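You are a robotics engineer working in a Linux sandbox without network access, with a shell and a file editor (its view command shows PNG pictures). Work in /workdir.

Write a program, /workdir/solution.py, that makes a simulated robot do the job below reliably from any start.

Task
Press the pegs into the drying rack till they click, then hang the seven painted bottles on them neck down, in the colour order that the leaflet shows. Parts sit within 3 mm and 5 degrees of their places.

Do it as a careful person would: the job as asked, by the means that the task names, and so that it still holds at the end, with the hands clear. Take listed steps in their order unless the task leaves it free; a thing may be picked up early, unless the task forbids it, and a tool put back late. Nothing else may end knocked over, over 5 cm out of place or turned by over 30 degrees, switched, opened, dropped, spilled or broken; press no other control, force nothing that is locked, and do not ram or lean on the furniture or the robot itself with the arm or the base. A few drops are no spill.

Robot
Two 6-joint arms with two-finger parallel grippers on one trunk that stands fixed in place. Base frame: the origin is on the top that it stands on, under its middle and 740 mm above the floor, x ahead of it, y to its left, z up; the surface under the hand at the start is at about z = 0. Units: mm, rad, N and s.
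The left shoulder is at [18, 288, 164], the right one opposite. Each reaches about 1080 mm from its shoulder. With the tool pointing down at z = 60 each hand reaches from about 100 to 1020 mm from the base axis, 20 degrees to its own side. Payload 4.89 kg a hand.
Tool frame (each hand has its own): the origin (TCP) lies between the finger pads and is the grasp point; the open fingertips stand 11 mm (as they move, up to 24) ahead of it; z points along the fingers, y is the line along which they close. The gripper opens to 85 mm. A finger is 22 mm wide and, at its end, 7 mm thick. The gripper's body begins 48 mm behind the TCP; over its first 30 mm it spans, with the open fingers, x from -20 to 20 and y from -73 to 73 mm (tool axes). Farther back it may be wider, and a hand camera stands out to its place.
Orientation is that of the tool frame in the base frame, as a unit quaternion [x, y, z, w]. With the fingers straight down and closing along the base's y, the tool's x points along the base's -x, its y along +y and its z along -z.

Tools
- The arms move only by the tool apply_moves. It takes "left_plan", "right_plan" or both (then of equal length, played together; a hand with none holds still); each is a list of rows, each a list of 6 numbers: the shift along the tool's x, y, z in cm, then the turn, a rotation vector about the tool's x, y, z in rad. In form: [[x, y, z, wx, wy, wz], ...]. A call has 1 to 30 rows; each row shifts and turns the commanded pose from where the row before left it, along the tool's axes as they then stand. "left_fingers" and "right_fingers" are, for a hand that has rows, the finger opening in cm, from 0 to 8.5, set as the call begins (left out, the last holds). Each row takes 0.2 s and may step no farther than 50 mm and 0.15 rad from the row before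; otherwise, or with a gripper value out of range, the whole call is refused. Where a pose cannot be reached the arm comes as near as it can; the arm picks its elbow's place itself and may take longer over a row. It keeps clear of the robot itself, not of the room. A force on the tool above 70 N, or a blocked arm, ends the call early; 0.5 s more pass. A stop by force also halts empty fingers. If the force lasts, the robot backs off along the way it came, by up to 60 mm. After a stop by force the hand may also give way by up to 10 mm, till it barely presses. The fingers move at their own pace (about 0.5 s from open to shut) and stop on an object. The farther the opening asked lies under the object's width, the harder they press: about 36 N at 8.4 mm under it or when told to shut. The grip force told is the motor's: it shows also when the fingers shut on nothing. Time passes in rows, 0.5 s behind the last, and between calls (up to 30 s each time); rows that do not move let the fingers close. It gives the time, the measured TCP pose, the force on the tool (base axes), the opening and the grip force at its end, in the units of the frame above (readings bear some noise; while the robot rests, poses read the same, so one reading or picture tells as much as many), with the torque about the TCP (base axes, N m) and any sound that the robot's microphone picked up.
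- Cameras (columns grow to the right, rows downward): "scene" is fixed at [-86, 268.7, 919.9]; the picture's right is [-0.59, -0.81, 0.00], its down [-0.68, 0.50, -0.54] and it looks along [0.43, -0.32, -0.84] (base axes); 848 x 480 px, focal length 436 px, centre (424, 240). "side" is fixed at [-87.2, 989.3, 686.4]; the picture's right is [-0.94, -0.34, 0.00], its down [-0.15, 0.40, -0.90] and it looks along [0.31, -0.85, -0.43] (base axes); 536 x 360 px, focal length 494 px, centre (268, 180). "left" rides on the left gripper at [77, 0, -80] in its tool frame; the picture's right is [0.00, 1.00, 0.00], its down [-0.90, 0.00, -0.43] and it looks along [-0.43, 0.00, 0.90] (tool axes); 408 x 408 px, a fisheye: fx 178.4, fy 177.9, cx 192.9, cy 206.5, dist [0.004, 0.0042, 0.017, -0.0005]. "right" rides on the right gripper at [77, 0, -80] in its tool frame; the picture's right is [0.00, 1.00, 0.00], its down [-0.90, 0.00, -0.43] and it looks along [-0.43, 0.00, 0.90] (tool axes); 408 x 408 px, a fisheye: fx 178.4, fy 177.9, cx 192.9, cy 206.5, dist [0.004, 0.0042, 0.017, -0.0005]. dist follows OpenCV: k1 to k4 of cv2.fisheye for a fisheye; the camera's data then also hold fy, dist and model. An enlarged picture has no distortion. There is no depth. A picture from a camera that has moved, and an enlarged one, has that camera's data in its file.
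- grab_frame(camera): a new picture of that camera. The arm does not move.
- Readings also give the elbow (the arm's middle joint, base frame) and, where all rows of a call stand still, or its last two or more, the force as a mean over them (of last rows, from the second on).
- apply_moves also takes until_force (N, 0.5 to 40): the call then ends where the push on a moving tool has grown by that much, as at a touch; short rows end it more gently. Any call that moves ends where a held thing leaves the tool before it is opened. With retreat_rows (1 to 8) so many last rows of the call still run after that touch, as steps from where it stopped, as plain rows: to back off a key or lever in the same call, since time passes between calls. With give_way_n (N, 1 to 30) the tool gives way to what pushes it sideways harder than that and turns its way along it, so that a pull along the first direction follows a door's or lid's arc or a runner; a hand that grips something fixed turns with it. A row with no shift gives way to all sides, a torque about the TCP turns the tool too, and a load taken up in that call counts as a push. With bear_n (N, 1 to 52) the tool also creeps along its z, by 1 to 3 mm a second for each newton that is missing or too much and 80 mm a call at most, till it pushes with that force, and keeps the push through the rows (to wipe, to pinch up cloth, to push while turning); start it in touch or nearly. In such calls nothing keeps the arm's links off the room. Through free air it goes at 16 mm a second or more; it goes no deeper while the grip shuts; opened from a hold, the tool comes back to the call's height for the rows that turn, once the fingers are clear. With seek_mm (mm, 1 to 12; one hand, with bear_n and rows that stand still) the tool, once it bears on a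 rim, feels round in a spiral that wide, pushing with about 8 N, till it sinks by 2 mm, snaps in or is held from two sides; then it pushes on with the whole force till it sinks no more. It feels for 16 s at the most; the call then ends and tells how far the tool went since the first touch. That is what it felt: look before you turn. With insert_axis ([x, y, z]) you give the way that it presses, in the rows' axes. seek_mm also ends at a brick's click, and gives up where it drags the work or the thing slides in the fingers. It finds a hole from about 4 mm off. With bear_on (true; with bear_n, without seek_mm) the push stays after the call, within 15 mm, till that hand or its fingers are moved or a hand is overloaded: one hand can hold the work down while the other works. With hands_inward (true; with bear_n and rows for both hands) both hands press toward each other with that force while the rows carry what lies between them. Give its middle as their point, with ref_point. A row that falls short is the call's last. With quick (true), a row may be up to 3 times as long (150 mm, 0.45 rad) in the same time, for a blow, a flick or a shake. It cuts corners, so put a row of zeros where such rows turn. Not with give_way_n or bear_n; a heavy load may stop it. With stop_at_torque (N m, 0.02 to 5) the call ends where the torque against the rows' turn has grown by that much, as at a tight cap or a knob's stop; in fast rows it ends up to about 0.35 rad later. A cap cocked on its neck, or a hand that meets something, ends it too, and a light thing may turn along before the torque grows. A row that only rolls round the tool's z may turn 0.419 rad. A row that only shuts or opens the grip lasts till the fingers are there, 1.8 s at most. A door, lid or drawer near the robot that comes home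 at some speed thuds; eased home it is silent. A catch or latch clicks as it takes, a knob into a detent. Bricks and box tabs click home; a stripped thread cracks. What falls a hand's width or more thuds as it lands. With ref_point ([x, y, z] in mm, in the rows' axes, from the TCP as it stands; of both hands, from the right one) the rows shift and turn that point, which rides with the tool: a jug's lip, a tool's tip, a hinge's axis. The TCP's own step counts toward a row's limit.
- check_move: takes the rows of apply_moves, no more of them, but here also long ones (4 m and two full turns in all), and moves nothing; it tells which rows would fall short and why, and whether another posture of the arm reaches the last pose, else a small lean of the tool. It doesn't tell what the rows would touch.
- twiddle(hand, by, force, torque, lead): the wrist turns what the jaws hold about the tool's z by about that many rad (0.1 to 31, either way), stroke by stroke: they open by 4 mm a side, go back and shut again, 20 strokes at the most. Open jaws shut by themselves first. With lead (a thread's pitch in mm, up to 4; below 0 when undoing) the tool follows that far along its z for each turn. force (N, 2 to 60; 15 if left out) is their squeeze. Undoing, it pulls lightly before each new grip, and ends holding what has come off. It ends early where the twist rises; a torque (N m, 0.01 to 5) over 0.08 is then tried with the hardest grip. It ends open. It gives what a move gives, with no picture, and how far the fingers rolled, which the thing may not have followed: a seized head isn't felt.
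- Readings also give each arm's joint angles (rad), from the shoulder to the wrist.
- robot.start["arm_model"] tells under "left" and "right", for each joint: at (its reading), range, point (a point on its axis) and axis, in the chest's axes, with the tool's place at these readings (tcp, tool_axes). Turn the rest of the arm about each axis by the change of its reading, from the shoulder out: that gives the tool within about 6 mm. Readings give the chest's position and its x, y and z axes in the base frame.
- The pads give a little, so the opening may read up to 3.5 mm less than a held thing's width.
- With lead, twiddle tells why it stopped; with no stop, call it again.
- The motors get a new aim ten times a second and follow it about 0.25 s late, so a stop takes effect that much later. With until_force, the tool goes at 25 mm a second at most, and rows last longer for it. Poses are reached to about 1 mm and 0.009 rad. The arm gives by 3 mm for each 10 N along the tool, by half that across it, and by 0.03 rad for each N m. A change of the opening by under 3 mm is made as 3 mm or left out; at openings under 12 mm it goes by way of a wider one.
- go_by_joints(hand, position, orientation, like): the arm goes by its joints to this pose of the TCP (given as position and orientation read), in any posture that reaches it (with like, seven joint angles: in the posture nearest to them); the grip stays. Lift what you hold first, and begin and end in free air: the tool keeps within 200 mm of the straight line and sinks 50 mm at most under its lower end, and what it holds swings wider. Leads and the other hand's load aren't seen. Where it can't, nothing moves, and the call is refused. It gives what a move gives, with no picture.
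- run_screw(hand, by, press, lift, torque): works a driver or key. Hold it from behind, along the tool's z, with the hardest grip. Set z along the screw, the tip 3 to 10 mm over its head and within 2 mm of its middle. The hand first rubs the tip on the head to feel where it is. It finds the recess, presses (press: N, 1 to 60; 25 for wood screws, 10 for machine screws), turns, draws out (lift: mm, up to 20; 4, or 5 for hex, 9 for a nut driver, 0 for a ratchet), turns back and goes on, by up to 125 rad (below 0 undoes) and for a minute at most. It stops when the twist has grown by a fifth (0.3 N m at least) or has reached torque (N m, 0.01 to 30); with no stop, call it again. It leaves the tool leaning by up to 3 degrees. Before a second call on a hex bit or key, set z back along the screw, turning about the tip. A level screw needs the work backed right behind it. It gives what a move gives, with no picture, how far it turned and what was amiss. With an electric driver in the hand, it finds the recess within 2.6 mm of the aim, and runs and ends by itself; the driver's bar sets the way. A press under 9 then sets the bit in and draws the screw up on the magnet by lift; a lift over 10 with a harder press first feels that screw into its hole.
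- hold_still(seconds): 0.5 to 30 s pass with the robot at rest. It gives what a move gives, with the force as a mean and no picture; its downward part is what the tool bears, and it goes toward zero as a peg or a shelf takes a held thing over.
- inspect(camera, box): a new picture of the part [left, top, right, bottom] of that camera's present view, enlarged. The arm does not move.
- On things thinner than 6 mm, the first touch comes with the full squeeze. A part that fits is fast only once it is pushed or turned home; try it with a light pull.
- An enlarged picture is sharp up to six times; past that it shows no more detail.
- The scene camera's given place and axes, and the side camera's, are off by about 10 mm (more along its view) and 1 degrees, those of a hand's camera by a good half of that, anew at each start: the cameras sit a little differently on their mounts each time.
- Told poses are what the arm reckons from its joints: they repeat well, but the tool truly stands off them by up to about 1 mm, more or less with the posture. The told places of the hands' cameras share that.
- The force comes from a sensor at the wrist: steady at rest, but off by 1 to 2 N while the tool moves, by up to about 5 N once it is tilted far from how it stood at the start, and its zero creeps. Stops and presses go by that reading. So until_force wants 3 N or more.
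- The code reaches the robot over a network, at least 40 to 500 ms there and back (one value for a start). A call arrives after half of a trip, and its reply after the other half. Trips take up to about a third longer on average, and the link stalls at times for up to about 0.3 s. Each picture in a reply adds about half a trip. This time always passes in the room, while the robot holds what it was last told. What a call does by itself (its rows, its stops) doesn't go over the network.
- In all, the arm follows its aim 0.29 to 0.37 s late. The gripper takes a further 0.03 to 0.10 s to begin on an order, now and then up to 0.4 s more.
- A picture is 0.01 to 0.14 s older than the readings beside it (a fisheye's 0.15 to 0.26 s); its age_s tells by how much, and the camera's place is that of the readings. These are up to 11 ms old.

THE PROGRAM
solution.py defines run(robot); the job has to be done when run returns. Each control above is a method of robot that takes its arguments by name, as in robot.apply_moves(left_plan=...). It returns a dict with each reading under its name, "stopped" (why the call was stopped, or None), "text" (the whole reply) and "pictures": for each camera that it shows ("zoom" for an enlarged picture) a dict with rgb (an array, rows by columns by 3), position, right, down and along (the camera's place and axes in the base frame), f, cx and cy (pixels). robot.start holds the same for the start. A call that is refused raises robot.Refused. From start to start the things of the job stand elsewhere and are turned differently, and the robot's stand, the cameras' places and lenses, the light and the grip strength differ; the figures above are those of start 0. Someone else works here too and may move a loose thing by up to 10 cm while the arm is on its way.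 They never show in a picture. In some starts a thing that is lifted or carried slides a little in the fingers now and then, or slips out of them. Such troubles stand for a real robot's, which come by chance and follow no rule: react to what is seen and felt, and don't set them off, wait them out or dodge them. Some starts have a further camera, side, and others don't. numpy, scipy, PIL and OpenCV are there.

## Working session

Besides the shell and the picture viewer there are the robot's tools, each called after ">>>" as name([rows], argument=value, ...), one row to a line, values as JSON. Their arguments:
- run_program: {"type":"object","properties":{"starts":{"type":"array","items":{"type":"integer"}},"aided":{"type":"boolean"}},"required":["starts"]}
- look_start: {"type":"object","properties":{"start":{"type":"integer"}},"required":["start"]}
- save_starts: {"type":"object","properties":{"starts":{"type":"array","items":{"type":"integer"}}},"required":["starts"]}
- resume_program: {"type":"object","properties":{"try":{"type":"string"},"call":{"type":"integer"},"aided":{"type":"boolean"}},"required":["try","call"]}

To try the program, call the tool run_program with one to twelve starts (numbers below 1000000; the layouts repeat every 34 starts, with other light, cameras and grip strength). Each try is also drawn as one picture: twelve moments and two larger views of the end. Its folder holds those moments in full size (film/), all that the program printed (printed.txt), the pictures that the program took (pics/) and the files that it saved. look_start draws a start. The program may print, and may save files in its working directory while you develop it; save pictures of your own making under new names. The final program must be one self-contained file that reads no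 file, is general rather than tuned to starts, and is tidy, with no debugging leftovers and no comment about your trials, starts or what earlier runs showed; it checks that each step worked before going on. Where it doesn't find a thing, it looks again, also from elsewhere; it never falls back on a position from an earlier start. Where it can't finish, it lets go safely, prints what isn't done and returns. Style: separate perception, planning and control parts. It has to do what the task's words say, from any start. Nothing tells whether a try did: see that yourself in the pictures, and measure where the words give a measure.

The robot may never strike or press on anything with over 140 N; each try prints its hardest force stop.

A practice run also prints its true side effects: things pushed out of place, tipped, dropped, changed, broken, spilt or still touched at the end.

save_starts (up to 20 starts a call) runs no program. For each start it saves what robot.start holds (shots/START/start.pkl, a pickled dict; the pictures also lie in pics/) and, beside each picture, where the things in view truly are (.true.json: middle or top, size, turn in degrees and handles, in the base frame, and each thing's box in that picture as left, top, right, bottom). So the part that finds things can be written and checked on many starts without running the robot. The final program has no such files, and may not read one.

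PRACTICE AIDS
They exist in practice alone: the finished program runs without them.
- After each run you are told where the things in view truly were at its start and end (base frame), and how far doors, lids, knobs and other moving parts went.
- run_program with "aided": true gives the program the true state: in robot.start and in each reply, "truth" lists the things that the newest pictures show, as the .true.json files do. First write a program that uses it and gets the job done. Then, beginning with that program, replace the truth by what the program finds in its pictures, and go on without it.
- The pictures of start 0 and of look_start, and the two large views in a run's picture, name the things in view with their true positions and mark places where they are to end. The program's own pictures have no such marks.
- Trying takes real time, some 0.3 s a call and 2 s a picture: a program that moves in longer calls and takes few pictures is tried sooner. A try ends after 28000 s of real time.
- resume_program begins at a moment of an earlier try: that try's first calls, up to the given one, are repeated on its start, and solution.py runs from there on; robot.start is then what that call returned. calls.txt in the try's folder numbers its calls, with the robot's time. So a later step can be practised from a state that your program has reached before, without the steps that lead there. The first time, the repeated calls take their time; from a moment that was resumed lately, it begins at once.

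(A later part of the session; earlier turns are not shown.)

```bash
cd /workdir && cat src/d1_plan.py
```

```text
# ======================================================================================
# Planning: the arms' kinematics and bulk, the room, and ways through it
# ======================================================================================

class Arm:
    """Kinematics of one arm. A joint vector holds its six moving joints; arrays of them work too."""

    MOVING = [0, 1, 3, 4, 5, 6]

    def __init__(self, model, chest):
        points, axes = np.array(model["point"]), np.array(model["axis"])
        self.base = points[0] + chest
        self.sense = np.sign(axes[0][2])
        self.limits = np.array(model["range"])[self.MOVING]
        inward = self.sense * axes[1]
        self.offsets = (points[[1, 3, 5]] - points[0]) @ inward
        self.pans = tuple(self.limits[0])
        self.upper = norm(np.cross(points[3] - points[1], inward))
        self.fore = norm(np.cross(points[4] - points[3], inward))
        self.wrist = abs(dot(points[6] - points[5], axes[5]))
        self.hand = abs(dot(model["tcp"] - points[5], axes[6]))

    def skeleton(self, q):
        """The shoulder's axis, the elbow and wrist in the arm's plane, the wrist link's way, and the tool's pose."""
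        q = np.asarray(q, float)
        ahead = heading(self.sense * q[..., 0])
        inward = self.sense * np.cross(Z, ahead)

        def leaning(angle):
            return np.sin(angle)[..., None] * ahead + np.cos(angle)[..., None] * Z

        pitch = q[..., 1] + q[..., 2] - q[..., 3]
        elbow = self.base + self.upper * leaning(q[..., 1])
        wrist = elbow + self.fore * leaning(q[..., 1] + q[..., 2])
        link = leaning(pitch + np.pi / 2)
        z = -leaning(pitch) * np.sin(q[..., 4:5]) + inward * np.cos(q[..., 4:5])
        x = -link * np.cos(q[..., 5:6]) - self.sense * np.cross(z, link) * np.sin(q[..., 5:6])
        tcp = wrist + self.offsets[2] * inward + self.wrist * link + self.hand * z
        return inward, elbow, wrist, link, pose_of(tcp, x, z)

    def pose(self, q):
        return self.skeleton(q)[-1]

    def joints(self, pose):
        """The elbow-up joint angles for a pose of the tool, with NaN where it is out of reach."""
        x, z = pose[..., :3, 0], pose[..., :3, 2]
        centre = pose[..., :3, 3] - self.hand * z - self.base
        with np.errstate(invalid="ignore"):
            pan = np.arctan2(centre[..., 1], centre[..., 0])
            pan = pan - self.sense * np.arcsin(self.offsets[2] / norm(centre[..., :2]))
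            ahead = heading(pan)
            bend = np.arccos(np.clip(self.sense * dot(z, np.cross(Z, ahead)), -1, 1))
            pitch = np.arctan2(-dot(z, ahead), -z[..., 2])
            link = np.cos(pitch)[..., None] * ahead - np.sin(pitch)[..., None] * Z
            wrist = centre - self.wrist * link
            out, up = dot(wrist, ahead), wrist[..., 2]
            elbow = np.arccos((out ** 2 + up ** 2 - self.upper ** 2 - self.fore ** 2) / (2 * self.upper * self.fore))
            lift = np.arctan2(out, up) - np.arctan2(self.fore * np.sin(elbow), self.upper + self.fore * np.cos(elbow))
            roll = np.arctan2(-self.sense * dot(x, np.cross(z, link)), -dot(x, link))
            q = np.stack([self.sense * pan, lift, elbow, lift + elbow - pitch, bend, roll], -1)
            middle = self.limits.mean(1)
            return (q - middle + np.pi) % (2 * np.pi) - np.pi + middle

    def ease(self, q):
        """How far (rad, roughly) a posture is from joint limits and singular postures; below 0 it is of no use."""
        q = np.asarray(q, float)
        out = (self.upper * np.sin(q[..., 1]) + self.fore * np.sin(q[..., 1] + q[..., 2])
               + self.wrist * np.cos(q[..., 1] + q[..., 2] - q[..., 3]))
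        limits = np.minimum(q - self.limits[:, 0], self.limits[:, 1] - q).min(-1) - 0.06
        worst = np.min([limits, q[..., 2] - 0.3, q[..., 4] - 0.3, np.pi - 0.3 - q[..., 4], (out - 90) / 150], 0)
        return np.where((q[..., 0] >= self.pans[0]) & (q[..., 0] <= self.pans[1]), np.nan_to_num(worst, nan=-1.0), -1.0)


MOUNT, UPPER, FORE, WRIST, BODY, FINGER, LOAD = range(7)


def fingertip_reach(gap):
    """How far the fingertips stand ahead of the TCP at that opening."""
    return min(24.0, np.sqrt(57.2 ** 2 - (gap / 2 - 4.5) ** 2) - 32)


def hand_balls(gap, load=None):
    """Balls (x, y, z, radius, group) in the tool's frame that stand for the gripper and what it holds."""
    tip, half = fingertip_reach(gap), gap / 2
    balls = [(0, 0, z, 42, BODY) for z in (-125, -155, -185, -215, -245, -268)]
    balls += [(84, 0, -102, 21, BODY), (55, 0, -117, 11, BODY), (-42, 0, -99, 21, BODY), (-42, 0, -116, 21, BODY)]
    for side in (-1, 1):
        balls += [(0, side * 11, -68, 21, BODY), (0, side * 22, -88, 25, BODY)]
        knuckle, heel = np.array([half + 20, tip - 56]), np.array([54 + gap / 9, -64 - gap / 4])
        for share in (0, 0.5, 1):
            y, z = knuckle + share * (heel - knuckle)
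            balls += [(x, side * y, z, 13, BODY) for x in (-8, 8)]
        balls += [(x, side * (half + 7), tip - 47, 9, BODY) for x in (-7, 7)]
        balls += [(x, side * (half + 3.5), tip - 3.5, 3.6, FINGER) for x in (-7.5, 0, 7.5)]
        balls += [(x, side * (half + 6.5), tip - back, 6.6, FINGER) for x in (-5, 5) for back in (12, 22, 32)]
    if load is not None:
        for height in np.linspace(6, load.shape.length - 6, 9):
            balls.append((*load.point(height), max(load.shape.radius_at(height) + 1, 8), LOAD))
    return np.array(balls, float)


class Bulk:
    """One arm with its hand as a set of balls."""

    FOOT = 4

    def __init__(self, arm, gap, load=None):
        self.arm, self.hand = arm, hand_balls(gap, load)
        shoulder, elbow, wrist = arm.offsets
        # Each row: share of the upper arm, of the forearm, mm inward, along the wrist link, up, ahead, radius, group.
        links = [(0, 0, 0, 0, up, 0, radius, MOUNT) for up, radius in ((-150, 78), (-100, 63), (-50, 63), (5, 66))]
        links += [(0, 0, inward, 0, 0, 0, 62, MOUNT) for inward in np.linspace(50, shoulder + 12, 5)]
        links += [(0, 0, shoulder + 45, 0, -36 * np.cos(turn), 36 * np.sin(turn), 25, MOUNT)
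                  for turn in np.linspace(-1.6, 1.6, 5)]
        links += [(share, 0, shoulder, 0, 0, 0, 58 if share < 0.2 else 51, UPPER) for share in np.linspace(0.1, 0.9, 9)]
        links += [(1, 0, inward, 0, 0, 0, 65, UPPER) for inward in np.linspace(elbow + 15, shoulder + 15, 4)]
        links += [(1, share, elbow, 0, 0, 0, 56 if share < 0.2 else 44, FORE) for share in np.linspace(0.1, 0.9, 9)]
        links += [(1, 1, inward, 0, 0, 0, 46, FORE) for inward in np.linspace(elbow - 20, wrist - 45, 4)]
        links += [(1, 1, wrist, along, 0, 0, 46, WRIST) for along in (-22, 15, 52)]
        self.links = np.array(links, float)
        self.radius = np.r_[self.links[:, 6], self.hand[:, 3]]
        self.group = np.r_[self.links[:, 7], self.hand[:, 4]].astype(int)

    def centres(self, q):
        """The balls' middles, as an array of postures by balls by 3."""
        inward, elbow, wrist, link, pose = self.arm.skeleton(np.atleast_2d(q))
        ways = np.stack([elbow - self.arm.base, wrist - elbow, inward, link, np.broadcast_to(Z, link.shape),
                         self.arm.sense * np.cross(inward, Z)], 1)
        hand = self.hand[:, :3] @ pose[:, :3, :3].transpose(0, 2, 1) + pose[:, None, :3, 3]
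        return np.concatenate([self.arm.base + self.links[:, :6] @ ways, hand], 1)

    def balls(self, q):
        """The balls (x, y, z, radius, group) in one posture."""
        return np.c_[self.centres(q)[0], self.radius, self.group]


def ball_gaps(centres, radius, others, other_radius):
    """For each ball of the first set, the gap to the nearest ball of the second."""
    squares = dot(centres, centres)[..., None] + dot(others, others)[..., None, :]
    squares = squares - 2 * centres @ np.swapaxes(others, -1, -2)
    return (np.sqrt(np.maximum(squares, 0)) - other_radius).min(-1) - radius


def corner_distance(excess):
    """Signed distance to a box-like solid, from how far a point lies beyond each pair of its faces."""
    return norm(np.maximum(excess, 0)) + np.minimum(excess.max(-1), 0)


def box_distance(points, pose, half):
    return corner_distance(np.abs((points - pose[:3, 3]) @ pose[:3, :3]) - half)


def part_distance(points, part):
    offset = points - part.foot
    height = offset @ part.axis
    aside = np.sqrt(np.maximum(dot(offset, offset) - height ** 2, 0)) - part.shape.radius_at(height)
    return corner_distance(np.stack([aside, np.abs(height - part.shape.length / 2) - part.shape.length / 2], -1))


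TRUNK = np.array([(0, 0, 25, 55), (0, 0, 75, 50), (25, 0, 100, 36), (-60, 0, 105, 52)]
                 + [(62, y, 100, 20) for y in (-15, 0, 15)]
                 + [(-0.31 * up, 0, 110 + up, 30) for up in range(0, 800, 35)], float)
CLUTTER_TOP = 105.0


@dataclass
class Room:
    """What an arm has to keep off besides the table: parts, boxes (pose, half size) and the other arm's balls."""

    parts: list
    boxes: list
    other: np.ndarray = None
    floor: float = 0.0

    def without(self, *parts):
        return replace(self, parts=[part for part in self.parts if part not in parts])

    def distance(self, points):
        distance = points[..., 2] - self.floor
        for pose, half in self.boxes:
            distance = np.minimum(distance, box_distance(points, pose, half))
        for part in self.parts:
            near = norm(points - part.middle) < 200
            distance[near] = np.minimum(distance[near], part_distance(points[near], part))
        return distance


# The room that each group of balls is to have around it: in passing, and on the straight last stretch to a part.
PASSING = np.array([5.0, 25, 25, 25, 22, 22, 20])
WORKING = np.array([4.0, 12, 12, 12, 4, 0.5, -1e3])


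def ball_slack(bulk, centres, room, margins, target=None):
    """How many mm each ball has to spare beyond its margin; below 0 it is too near to something.

    The target is a part that the fingers may touch, but not the rest of the hand."""
    radius, group = bulk.radius, bulk.group
    spare = room.distance(centres) - radius - margins[group]
    spare[:, group == MOUNT] = 1e3
    shoulder = np.flatnonzero(group == MOUNT)[Bulk.FOOT:]
    spare[:, shoulder] = Room(room.parts, []).distance(centres[:, shoulder]) - radius[shoulder] - margins[MOUNT]

    def limit(chosen, gaps):
        spare[:, chosen] = np.minimum(spare[:, chosen], gaps)

    def keep_apart(chosen, others, other_radius):
        limit(chosen, ball_gaps(centres[:, chosen], radius[chosen], others, other_radius))

    high = (group > MOUNT) & (group < BODY) if margins is WORKING else group > MOUNT
    limit(high, centres[:, high, 2] - radius[high] - CLUTTER_TOP)
    if target is not None:
        body = group == BODY
        limit(body, part_distance(centres[:, body], target) - radius[body] + 1)
    inner, fore = group <= UPPER, group == FORE
    keep_apart(group >= WRIST, centres[:, inner], radius[inner] + 10)
    keep_apart((group >= BODY) & (radius < 40), centres[:, fore], radius[fore] + 10)
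    keep_apart((group > MOUNT) & (margins[group] > 0), TRUNK[:, :3], TRUNK[:, 3] + 12)
    if room.other is not None:
        of_links = room.other[:, 4] < BODY
        keep_apart((group > MOUNT) & (group < BODY), room.other[:, :3], room.other[:, 3] + 35)
        keep_apart((group >= BODY) & (margins[group] > 0), room.other[:, :3],
                   room.other[:, 3] + np.where(of_links, 35, margins[BODY] + 2))
    return spare


def slack(bulk, q, room, margins, target=None):
    """For each posture, the least that any ball has to spare; a posture of no use gets far less than 0."""
    q = np.atleast_2d(q)
    usable = bulk.arm.ease(q) >= 0
    spare = np.full(len(q), -1e3)
    if usable.any():
        spare[usable] = ball_slack(bulk, bulk.centres(q[usable]), room, margins, target).min(1)
    return spare


def free_pans(bulk, q, parts):
    """How far an arm may pan each way from this posture before its low shoulder comes too near to a part."""
    shoulder, ends = np.flatnonzero(bulk.group == MOUNT)[Bulk.FOOT:], []
    for limit in bulk.arm.limits[0]:
        postures = np.tile(q, (150, 1))
        postures[:, 0] = np.linspace(q[0], limit, 150)
        gaps = (Room(parts, []).distance(bulk.centres(postures)[:, shoulder]) - bulk.radius[shoulder]).min(1)
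        blocked = np.r_[gaps[1:] < min(PASSING[MOUNT], gaps[0] - 0.2), True]
        ends.append(postures[np.argmax(blocked), 0] + 0.005 * np.sign(limit))
    return tuple(ends)


JOINT_REACH = np.array([700.0, 700, 550, 380, 330, 130])


def travel(a, b):
    """Roughly how far, in mm, the hand moves between two postures."""
    return norm((np.asarray(b) - a) * JOINT_REACH)


def find_way(bulk, start, goal, room, singular_too=False):
    """Postures from start to goal such that the straight joint moves between them are free, or None."""
    arm, random = bulk.arm, np.random.default_rng(0)
    end_centres = bulk.centres([start, goal])
    end_lack = np.minimum(ball_slack(bulk, end_centres, room, PASSING) - 1, 0)
    least_ease = -np.inf if singular_too else min(arm.ease(start), arm.ease(goal), 0) - 0.01

    def free(a, b):
        q = np.linspace(a, b, int(travel(a, b) / 25) + 2)
        if arm.ease(q).min() < least_ease:
            return False
        for offset in range(min(3, len(q))):
            centres = bulk.centres(q[offset::3])
            # A ball that is tight for room at an end of the way may stay so while it is near that end.
            nearness = np.clip(2 - norm(centres[:, None] - end_centres) / 70, 0, 1)
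            if (ball_slack(bulk, centres, room, PASSING) < (end_lack * nearness).min(1)).any():
                return False
        return True

    def shortened(way):
        for _ in range(2):
            dense = np.concatenate([np.linspace(a, b, 4)[:-1] for a, b in zip(way, way[1:])] + [way[-1:]])
            way, at = [dense[0]], 0
            while at < len(dense) - 1:
                at = next(i for i in range(len(dense) - 1, at, -1) if i == at + 1 or free(dense[at], dense[i]))
                way.append(dense[at])
            way = way[::-1]
        return way

    if free(start, goal):
        return [start, goal]
    trees = [[np.array(start)]], [[np.array(goal)]]
    for attempt in range(500):
        grown, other = trees[attempt % 2], trees[1 - attempt % 2]
        sample = start + random.random() * (goal - start) + random.normal(0, 0.25 + attempt / 500, 6)
        sample = np.clip(sample, arm.limits[:, 0] + 0.1, arm.limits[:, 1] - 0.1)
        branch = min(grown, key=lambda way: travel(way[-1], sample))
        sample = branch[-1] + (sample - branch[-1]) * min(1, 400 / travel(branch[-1], sample))
        if free(branch[-1], sample):
            grown.append(branch + [sample])
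            meeting = min(other, key=lambda way: travel(way[-1], sample))
            if free(sample, meeting[-1]):
                way = grown[-1] + meeting[::-1]
                return shortened(way[::-1] if attempt % 2 else way)
    return None


def parking_postures(roll):
    """Postures with the hand high up and pointing down, in which an arm may wait."""
    return np.array([(pan, lift, elbow, lift + elbow, np.pi / 2, roll) for pan in (-0.9, -0.5, -0.2, 0.05, 0.5, 1.0)
                     for lift, elbow in ((-0.3, 1.65), (-0.3, 1.2))])


def sight_poses(mount, target, distances, leans, bearings=8, rolls=12):
    """Tool poses whose camera has the target a little above its picture's middle, clear of the fingers.

    A lean is the angle between the line of sight and straight down."""
    sights = np.array([(distance, lean, bearing, roll) for distance in distances for lean in leans
                       for bearing in np.arange(bearings if lean else 1) * 2 * np.pi / bearings
                       for roll in np.arange(rolls) * 2 * np.pi / rolls])
    distance, lean, bearing, roll = sights.T
    line = np.sin(lean)[:, None] * heading(bearing) - np.cos(lean)[:, None] * Z
    cameras = pose_of(target - distance[:, None] * line, heading(roll), line)
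    return cameras @ pose_from_vector([0, 0, 0, -0.2, 0, 0]) @ np.linalg.inv(mount), line
```

```bash
cd /workdir && cat src/d2_grips.py src/d3_choice.py
```

```text
# ======================================================================================
# Planning: grips, and how the hands get at a part and pass it on
# ======================================================================================

@dataclass(frozen=True)
class Grip:
    """A way to hold a part: the part in the tool's frame, the height at which the pads meet it, and a cost."""

    load: Part
    height: float
    cost: float

    @property
    def width(self):
        return 2 * self.load.shape.radius_at(self.height)


def grips(shape, height, depth, tilts, cost=0.0):
    """Grips with that height of the part so far ahead of the TCP. A tilt is the angle from the tool's z to the
    part's axis; each further one costs more."""
    made = []
    for rank, tilt in enumerate(np.radians(tilts)):
        for side in (1, -1)[:2 if abs(np.sin(tilt)) > 0.01 else 1]:
            axis = np.array([side * np.sin(tilt), 0, np.cos(tilt)])
            made.append(Grip(Part(shape, depth * Z - height * axis, axis), height, cost + 250 * rank))
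    return made


def end_grips(shape):
    """Grips at the top of a peg or the neck of a bottle."""
    if shape in PEGS:
        return grips(shape, shape.length - 22, 2, (180, 165, 150))
    return grips(shape, shape.length - 9, 12 if shape is MINI else 8, (180, 165, 150, 135))


def side_grips(shape):
    """Grips for a part that lies; they leave the end free by which it is mounted."""
    if shape in PEGS:
        return grips(shape, 45, 19.5, (90,))
    return (grips(shape, 0.46 * shape.length, 7, (110, 90, 130, 78))
            + grips(shape, shape.length - 10, 12, (110, 90, 130), 400) + grips(shape, shape.length - 10, 19, (90,), 900))


def mounting_grips(shape):
    """Grips with which a part is put into the rack or on its peg."""
    return end_grips(shape) if shape in PEGS else grips(shape, 16, 5, (0, 15, 30))


def holding_poses(load, foot, axis, count):
    """Tool poses, spread around the axis, that have the load there. The first one closes level. Takes arrays too."""
    level = np.cross(Z, axis)
    level = unit(np.where(norm(level)[..., None] < 0.05, Y - axis[..., 1:2] * axis, level))
    turns = (np.arange(count) * 2 * np.pi / count).reshape((count,) + (1,) * np.ndim(axis))
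    frames = pose_of(foot, np.cos(turns) * level + np.sin(turns) * np.cross(axis, level), axis)
    return frames @ np.linalg.inv(pose_of(load.foot, Y, load.axis))


def nearest_holding_pose(pose, load, part):
    """The tool pose that has the load where the part is, turned as little as can be from the given pose."""
    turn = Rotation.align_vectors(part.axis, pose[:3, :3] @ load.axis)[0].as_matrix() @ pose[:3, :3]
    return pose_of(part.foot - turn @ load.foot, turn[:, 0], turn[:, 2])


def backed_off(pose, distance):
    return shifted(pose, -distance * pose[..., :3, 2])


def slack_along(bulk, stops, room, target=None):
    """The slack of straight moves, given as an array of stops by moves of tool poses, and the postures at the stops."""
    q = bulk.arm.joints(np.array(stops))
    spare = np.where((bulk.arm.ease(q) >= 0).all(0) & (np.abs(np.diff(q, axis=0)) < 0.6).all((0, 2)), 1e3, -1e3)
    for postures in q:
        free = spare >= 0
        spare[free] = np.minimum(spare[free], slack(bulk, postures[free], room, WORKING, target))
    return spare, q


def strain(arm, q):
    """A cost for nearness to joint limits and singular postures."""
    return 1500 * np.maximum(0.35 - arm.ease(q), 0)


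@dataclass
class Reach:
    """How a hand gets at a place: its pose there, the lift that takes the part away, and the arm's postures when
    backed off empty and when raised laden."""

    hand: str
    grip: Grip
    opening: float
    pose: np.ndarray
    lift: np.ndarray
    clear: np.ndarray
    raised: np.ndarray
    cost: float


BACK_OFF, CARRY_HEIGHT = 75.0, 205.0


def reaches(hand, arm, part, choices, plays, room):
    """The free reaches for a part with these grips. A play tells how far each finger stands off the part; the
    first one that has room is used."""
    lowest = min(part.foot[2], part.end[2])
    found, lift = [], (CARRY_HEIGHT - lowest) * Z
    if part.lying:
        room = replace(room, floor=lowest - part.shape.radius)
        if norm(part.middle) < 190:
            lift += 0.25 * lift[2] * unit(part.middle * [1, 1, 0])
    for grip in choices:
        poses = holding_poses(grip.load, part.foot, part.axis, 36 if part.lying else 24)
        poses = poses[(poses[:, 2, 2] < -0.5) & (np.abs(poses[:, 2, 1]) < 0.55)]
        spare, up = slack_along(Bulk(arm, grip.width, grip.load),
                                [shifted(poses, share * lift) for share in (0, 0.15, 0.4, 0.7, 1)], room)
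        poses, up = poses[spare >= 0], up[:, spare >= 0]
        for rank, (one, two) in enumerate(plays):
            aside = shifted(poses, poses[:, :3, 1] * (one - two) / 2)
            opening = grip.width + one + two
            spare, back = slack_along(Bulk(arm, opening), [backed_off(aside, share * BACK_OFF) for share in (0, 0.2, 0.5, 1)],
                                      room, part)
            cost = (grip.cost + 120 * rank + 45 * np.maximum(8 - spare, 0) + strain(arm, up).max(0)
                    + 900 * np.abs(poses[:, 2, 1]) * part.lying)
            found += [Reach(hand, grip, opening, aside[i], lift, back[-1, i], up[-1, i], cost[i])
                      for i in np.flatnonzero(spare >= 0)]
            poses, up = poses[spare < 3], up[:, spare < 3]
    return found


def plays_for(part):
    """How far the two fingers may stand off a loose part as they come, the best first."""
    if part.shape in PEGS:
        return (9, 9), (5, 5)
    return ((15, 15), (9, 9), (5, 5)) + (((7, 1), (1, 7)) if part.lying else ())


MOUNTING_PLAYS = ((4, 4),)
PASSING_PLAY = 9.0


PRESS_HOVER = 30.0


def press_postures(arm, peg, roll, room):
    """Costs and postures from which the shut fingertips come straight down on a peg; roll is the tool's present x."""
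    turns = np.arctan2(roll[1], roll[0]) + np.arange(12) * np.pi / 6
    for lean in (0.0, 0.15):
        downs = np.array([np.sin(lean) * heading(turn) - np.cos(lean) * Z for turn in turns[::2 if lean else 12]])
        poses = backed_off(pose_of(peg.end, heading(turns)[:, None], downs).reshape(-1, 4, 4), fingertip_reach(0))
        spare, q = slack_along(Bulk(arm, 0), [backed_off(poses, PRESS_HOVER), backed_off(poses, -15)], room)
        if (spare >= 0).any():
            return [(5000 * lean + strain(arm, q[0, i]), q[0, i]) for i in np.flatnonzero(spare >= 0)]
    return []


@dataclass
class Meeting:
    """Postures for passing a part on: the giver's, and the taker's at the part and backed off from it."""

    giving: np.ndarray
    taking: np.ndarray
    clear: np.ndarray


def sphere_points(count):
    index = np.arange(count) + 0.5
    height = 1 - 2 * index / count
    return heading(2.39996 * index) * np.sqrt(1 - height ** 2)[:, None] + height[:, None] * Z


def meetings(giver, load, taker, grip, near, room):
    """Yields meetings of two hands, the handiest first. Giver and taker are their bulks; near holds a posture for
    each that it comes from or goes on to."""
    middles = np.array(list(itertools.product((300, 380, 460), (-240, -120, 0, 120, 240), (330, 400, 480))), float)
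    middles, axes = (a.reshape(-1, 3) for a in np.broadcast_arrays(middles[:, None], sphere_points(90)))
    feet = middles - axes * load.shape.length / 2
    costs, poses = [], []
    for bulk, held, posture in zip((giver, taker), (load, grip.load), near):
        poses.append(holding_poses(held, feet, axes, 12))
        q = bulk.arm.joints(poses[-1])
        high = backed_off(poses[-1], bulk.arm.hand + 40)[..., 2, 3] > 200
        cost = 0.5 * travel(posture, q) + 2 * strain(bulk.arm, q) + 0.7 * middles[:, 2]
        costs.append(np.where(high & (bulk.arm.ease(q) > 0.05), cost, np.inf))
    total = costs[0].min(0) + costs[1].min(0)
    for index in np.argsort(total)[:min(150, np.isfinite(total).sum())]:
        part = Part(load.shape, feet[index], axes[index])
        giving = giver.arm.joints(poses[0][:, index])
        usable = np.isfinite(costs[0][:, index]) & (slack(giver, giving, room, PASSING) >= 0)
        stops = [backed_off(poses[1][:, index], share * BACK_OFF) for share in (0, 0.5, 1)]
        taking = taker.arm.joints(np.array(stops))
        passing = (slack(taker, taking[0], room, PASSING) >= 0) & (slack(taker, taking[-1], room, PASSING) >= 0)
        for i in sorted(np.flatnonzero(usable), key=lambda i: costs[0][i, index])[:4 if passing.any() else 0]:
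            balls = giver.balls(giving[i])
            spare, _ = slack_along(taker, stops, replace(room, other=balls[balls[:, 4] != LOAD]), part)
            cost = np.where(passing & (spare >= 0), costs[1][:, index] + 40 * np.maximum(8 - spare, 0), np.inf)
            if np.isfinite(cost).any():
                yield Meeting(giving[i], taking[0, np.argmin(cost)], taking[-1, np.argmin(cost)])
                break


@dataclass
class Errand:
    """How a loose part gets to its place in the rack: the reach that takes it and the one that mounts it."""

    part: Part
    pick: Reach
    mount: Reach


def choose_errand(goal, parts, arms, postures, room):
    """The handiest errand that brings one of these parts to the goal, or None."""

    def options(part, choices, plays):
        best = {}
        for hand in HANDS:
            for reach in reaches(hand, arms[hand], part, choices, plays, room.without(part)):
                reach.cost += 0.15 * travel(postures[hand], reach.clear)
                best[hand, reach.grip] = min(reach, best.get((hand, reach.grip), reach), key=lambda one: one.cost)
        return best.values()

    mounts, errands, hopeless = options(goal, mounting_grips(goal.shape), MOUNTING_PLAYS), [], set()
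    for part in parts if mounts else []:
        picks = options(part, (side_grips if part.lying else end_grips)(part.shape), plays_for(part))
        for pick, mount in itertools.product(picks, mounts):
            direct = np.allclose(pick.grip.load.foot, mount.grip.load.foot)
            if direct == (pick.hand == mount.hand) and (direct or abs(pick.grip.height - mount.grip.height) > 25):
                errands.append(Errand(part, pick, mount))
    for errand in sorted(errands, key=lambda errand: errand.pick.cost + errand.mount.cost):
        pick, mount = errand.pick, errand.mount
        if pick.hand == mount.hand:
            return errand
        kind = (pick.hand, *pick.grip.load.foot.round(), *mount.grip.load.foot.round())
        if kind not in hopeless:
            giver = Bulk(arms[pick.hand], pick.grip.width, pick.grip.load)
            taker = Bulk(arms[mount.hand], mount.grip.width + 2 * PASSING_PLAY)
            if next(meetings(giver, pick.grip.load, taker, mount.grip, (pick.raised, mount.raised), room), None):
                return errand
            hopeless.add(kind)
    return None
```

```bash
cd /workdir && cat src/e_control.py src/f_mover.py
```

```text
# ======================================================================================
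# Control: moves, grips and pictures
# ======================================================================================

class Dropped(Trouble):
    """What a hand held has left it."""


def other_hand(hand):
    return HANDS[1 - HANDS.index(hand)]


def eased_shares(length):
    """Shares of a move that is so many full rows long, reached row by row with a soft start and end."""
    count = 1
    while True:
        index = np.arange(count)
        speed = np.minimum(np.minimum(0.35 * (index + 1), 0.09 * (count - index) ** 1.7), 1)
        if speed.sum() >= length:
            return np.cumsum(speed) / speed.sum()
        count += 1


class Rig:
    """The robot's controls in terms of poses and postures, with the newest readings."""

    ROW_SHIFT, ROW_TURN, ROW_JOINT, MOST_ROWS = 44.0, 0.135, 0.16, 30

    def __init__(self, robot):
        self.robot, self.state = robot, robot.start
        chest = np.array(self.state["chest position"])
        self.arms = {hand: Arm(self.state["arm_model"][hand], chest) for hand in HANDS}
        self.aim = {hand: self.pose(hand) for hand in HANDS}
        self.load = {hand: None for hand in HANDS}
        self.fixes = {hand: np.eye(4) for hand in HANDS}
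        self.lens = {hand: View(self.state["pictures"][hand], hand, {}, None) for hand in HANDS}
        self.told_mount = {hand: np.linalg.inv(self.pose(hand)) @ self.lens[hand].told for hand in HANDS}

    def pose(self, hand):
        pose = np.eye(4)
        pose[:3, :3] = Rotation.from_quat(self.state[hand + "_orientation"]).as_matrix()
        pose[:3, 3] = self.state[hand + "_position"]
        return pose

    def joints(self, hand):
        return np.array(self.state[hand + "_joint angles"])[Arm.MOVING]

    def gap(self, hand):
        return self.state[hand + "_finger_gap"]

    def force(self, hand):
        return np.array(self.state.get(hand + "_mean force", self.state[hand + "_wrist_force"]))

    def mount(self, hand):
        """The pose of the hand's camera in its tool frame."""
        return self.told_mount[hand] @ self.fixes[hand]

    def bulk(self, hand):
        return Bulk(self.arms[hand], np.clip(self.gap(hand), 0, 85), self.load[hand])

    def balls(self, hand):
        return self.bulk(hand).balls(self.joints(hand))

    def rows(self, hand, poses):
        poses = [self.aim[hand]] + list(poses)
        return [(step_between(a, b) * [0.1, 0.1, 0.1, 1, 1, 1]).tolist() for a, b in zip(poses, poses[1:])]

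    def play(self, hand, poses, gap=None, **options):
        """One call through these poses. Returns why it stopped early, or None."""
        if gap is not None:
            options[hand + "_fingers"] = float(np.clip(gap, 0, 85)) / 10
        self.state = self.robot.apply_moves(**{hand + "_plan": self.rows(hand, poses)}, **options)
        stopped = self.state["stopped"]
        self.aim[hand] = self.pose(hand) if stopped else poses[-1]
        return stopped

    def run_along(self, hand, pose_at, length, rest, gap=None):
        """Play a move, given as a function of its share done, that is so many full rows long. After rows of rest the
        arm has settled, and its next move is reckoned from where it is measured to be."""
        pieces = int(length / (self.MOST_ROWS - 8 - rest)) + 1
        for piece in range(pieces):
            poses = [pose_at((piece + share) / pieces) for share in eased_shares(length / pieces)]
            stopped = self.play(hand, poses + poses[-1:] * (rest if piece == pieces - 1 else 0), gap)
            if stopped:
                return stopped
        if rest:
            self.aim[hand] = self.pose(hand)
        return None

    def follow(self, hand, way, gap=None, pace=1.0):
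        """Go through these postures. Returns why it stopped early, or None."""
        arm = self.arms[hand]
        dense = np.concatenate([np.linspace(a, b, 40)[1:] for a, b in zip(way, way[1:])])
        dense = np.r_[[way[0]], dense]
        poses = arm.pose(dense)
        turns = Rotation.from_matrix(poses[:-1, :3, :3].transpose(0, 2, 1) @ poses[1:, :3, :3]).magnitude()
        effort = np.max([norm(np.diff(poses[:, :3, 3], axis=0)) / self.ROW_SHIFT, turns / self.ROW_TURN,
                         np.abs(np.diff(dense, axis=0)).max(1) / self.ROW_JOINT], 0) / pace + 1e-9
        done = np.r_[0, np.cumsum(effort)]

        def pose_at(share):
            return arm.pose([np.interp(share * done[-1], done, joint) for joint in dense.T])

        return self.run_along(hand, pose_at, done[-1], 1, gap)

    def slide(self, hand, goal, speed=120.0, gap=None, rest=1):
        """Go straight to a pose, at most so many mm a second. Returns why it stopped early, or None."""
        start = self.aim[hand]
        step = step_between(start, goal)
        length = max(norm(step[:3]) / min(0.2 * speed, self.ROW_SHIFT), norm(step[3:]) / (0.7 * self.ROW_TURN))
        return self.run_along(hand, lambda share: start @ pose_from_vector(share * step), length, rest, gap)

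    def feel(self, hand, goal, force, step=4.0):
        """Go slowly and straight toward a pose till the push has grown by that force. Returns why it stopped, or None."""
        start = self.aim[hand]
        way = step_between(start, goal)
        count = int(np.clip(np.ceil(norm(way[:3]) / step), 1, self.MOST_ROWS))
        return self.play(hand, [start @ pose_from_vector(way * (i + 1) / count) for i in range(count)], until_force=force)

    def press(self, hand, force, seconds):
        """Push along the fingers with that force. Tells whether something was heard to snap in."""
        self.play(hand, [self.aim[hand]] * round(seconds / 0.2), bear_n=force)
        self.aim[hand] = backed_off(self.pose(hand), -0.3 * norm(self.force(hand)))
        return any(sound in self.state["text"].partition("heard")[2] for sound in ("snap", "click"))

    def set_gap(self, hand, gap):
        self.play(hand, [self.aim[hand]] * 3, gap)
        return self.gap(hand)

    def swing(self, hand, q):
        """Go to a posture by the joints, which may pass singular postures."""
        pose = self.arms[hand].pose(q)
        self.state = self.robot.go_by_joints(hand=hand, position=pose[:3, 3].tolist(), like=np.insert(q, 2, 0).tolist(),
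                                             orientation=Rotation.from_matrix(pose[:3, :3]).as_quat().tolist())
        self.aim[hand] = self.pose(hand)

    def view_of(self, picture, camera):
        balls = np.concatenate([self.balls(hand)[:, :4] for hand in HANDS] + [TRUNK])
        return View(picture, camera, self.fixes, balls)

    def picture(self, camera):
        return self.view_of(self.robot.grab_frame(camera=camera)["pictures"][camera], camera)

    def close_up(self, hand, points, border=10.0):
        """An enlarged picture by a hand's camera that holds these points and so many mm around them."""
        lens, camera = self.lens[hand], self.pose(hand) @ self.mount(hand)
        points = np.atleast_2d(points)
        pixels = lens.project(points, camera)
        pad = (border * lens.focal[0] / norm(points - camera[:3, 3]))[:, None]
        low, high = (pixels - pad).min(0), (pixels + pad).max(0)
        middle, half = np.clip((low + high) / 2, 50, lens.size - 50), np.clip((high - low) / 2, 22, 125)
        box = np.r_[np.maximum(middle - half, 0), np.minimum(middle + half, lens.size)].round().astype(int).tolist()
        return self.view_of(self.robot.inspect(camera=hand, box=box)["pictures"]["zoom"], hand)


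class Mover:
    """Takes the arms through the room, one at a time; the other one makes way where it has to."""

    def __init__(self, rig, bench):
        self.rig, self.bench = rig, bench

    def room(self, hand=None):
        """The room as it is known now; for a hand, with the other arm where it stands."""
        return Room(self.bench.parts, list(self.bench.boxes.values()), hand and self.rig.balls(other_hand(hand)))

    def limit_pans(self):
        """Keep the shoulders off the parts that stand near them."""
        for hand, arm in self.rig.arms.items():
            arm.pans = free_pans(self.rig.bulk(hand), self.rig.joints(hand), self.bench.parts)

    def check(self, stopped=None):
        for holder, load in self.rig.load.items():
            if load is not None and self.rig.gap(holder) < 4:
                self.rig.load[holder] = None
                raise Dropped(f"the {load} has left the {holder} hand")
        if stopped:
            raise Trouble(stopped)

    def travel(self, hand, goal, gap=None):
        """Go to a posture if there is a free way, and tell whether there was."""
        rig = self.rig
        if travel(rig.joints(hand), goal) < 3:
            return True
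        way = find_way(rig.bulk(hand), rig.joints(hand), goal, self.room(hand))
        if way is None:
            return False
        self.check(rig.follow(hand, way, gap, pace=1.0 if rig.load[hand] is None else 0.8))
        miss = step_between(rig.pose(hand), rig.arms[hand].pose(goal))
        if norm(miss[:3]) > 8 or norm(miss[3:]) > 0.04:
            raise Trouble(f"the {hand} arm fell short of its goal")
        return True

    def make_way(self, hand, postures, anyway=False):
        """Park the other arm if it stands in the way of this one's postures."""
        rig, other = self.rig, other_hand(hand)
        centres, bulk = rig.bulk(hand).centres(postures), rig.bulk(other)
        swept = np.c_[centres.reshape(-1, 3), np.tile(rig.bulk(hand).radius, len(centres))]

        def apart(q):
            return ball_gaps(bulk.centres(q)[:, bulk.group > MOUNT], bulk.radius[bulk.group > MOUNT],
                             swept[:, :3], swept[:, 3]).min(1)

        if apart(rig.joints(other))[0] > 45 and not anyway:
            return
        places = parking_postures(np.clip(rig.joints(other)[5], -2, 2))
        places = places[slack(bulk, places, self.room(other), PASSING) >= 0]
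        for q in sorted(places, key=lambda q: travel(rig.joints(other), q) - 12 * min(apart(q)[0], 110)):
            if self.travel(other, q):
                return

    def go(self, hand, goal, later=(), gap=None):
        """Go to a posture; the other arm also makes way for the later postures."""
        rig = self.rig
        passed = [*np.linspace(rig.joints(hand), goal, 6)[2:], *later]
        for anyway in (False, True):
            self.make_way(hand, passed, anyway)
            if self.travel(hand, goal, gap):
                return
        raise Trouble(f"there is no free way for the {hand} arm")

    def rise(self, hand, height):
        """Lift the hand straight up to that height, or as near to it as the arm reaches."""
        rig = self.rig
        start = rig.aim[hand]
        poses = [shifted(start, up * Z) for up in np.linspace(height - start[2, 3], 0, 8, endpoint=False) if up > 0]
        for pose in poses:
            if rig.arms[hand].ease(rig.arms[hand].joints(pose)) >= 0:
                return self.check(rig.slide(hand, pose, 200, rest=0))

    def unfold(self, hand):
        """Bring an arm that stands in a posture of another kind into the elbow-up one."""
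        rig = self.rig
        for goal in parking_postures(0.0)[[7, 9, 11]]:
            if rig.arms[hand].ease(rig.joints(hand)) >= 0:
                return
            way = find_way(rig.bulk(hand), rig.joints(hand), goal, self.room(hand), singular_too=True) or []
            try:
                for a, b in zip(way, way[1:]):
                    for q in np.linspace(a, b, int(travel(a, b) / 350) + 2)[1:]:
                        rig.swing(hand, q)
            except rig.robot.Refused:
                continue

    def look_from(self, hands, target, distances, leans, merit=None):
        """Aim the camera of one of these hands at the target, from where the merit of the sight less the way there
        is highest. The merit is a function of the tool poses and the lines of sight. Returns the hand."""
        rig, options = self.rig, []
        for hand in hands:
            poses, lines = sight_poses(rig.mount(hand), target, distances, leans)
            q = rig.arms[hand].joints(poses)
            worth = -travel(rig.joints(hand), q) + (0 if merit is None else merit(poses, lines))
            worth += 400 * np.minimum(rig.arms[hand].ease(q), 0.25)
            options += [(worth[i], hand, q[i]) for i in np.flatnonzero((rig.arms[hand].ease(q) >= 0) & np.isfinite(worth))]
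        room, bulks, failures = self.room(), {hand: rig.bulk(hand) for hand in hands}, 0
        for _, hand, q in sorted(options, key=lambda option: -option[0]):
            balls = bulks[hand].balls(q)
            eye = (rig.arms[hand].pose(q) @ rig.mount(hand))[:3, 3]
            if slack(bulks[hand], q, room, PASSING)[0] < 0 or hidden(eye, target, balls[balls[:, 4] < BODY]):
                continue
            try:
                self.go(hand, q)
                return hand
            except Dropped:
                raise
            except Trouble:
                failures += 1
                if failures > 2:
                    break
        raise Trouble("no camera gets a sight of the place")
```

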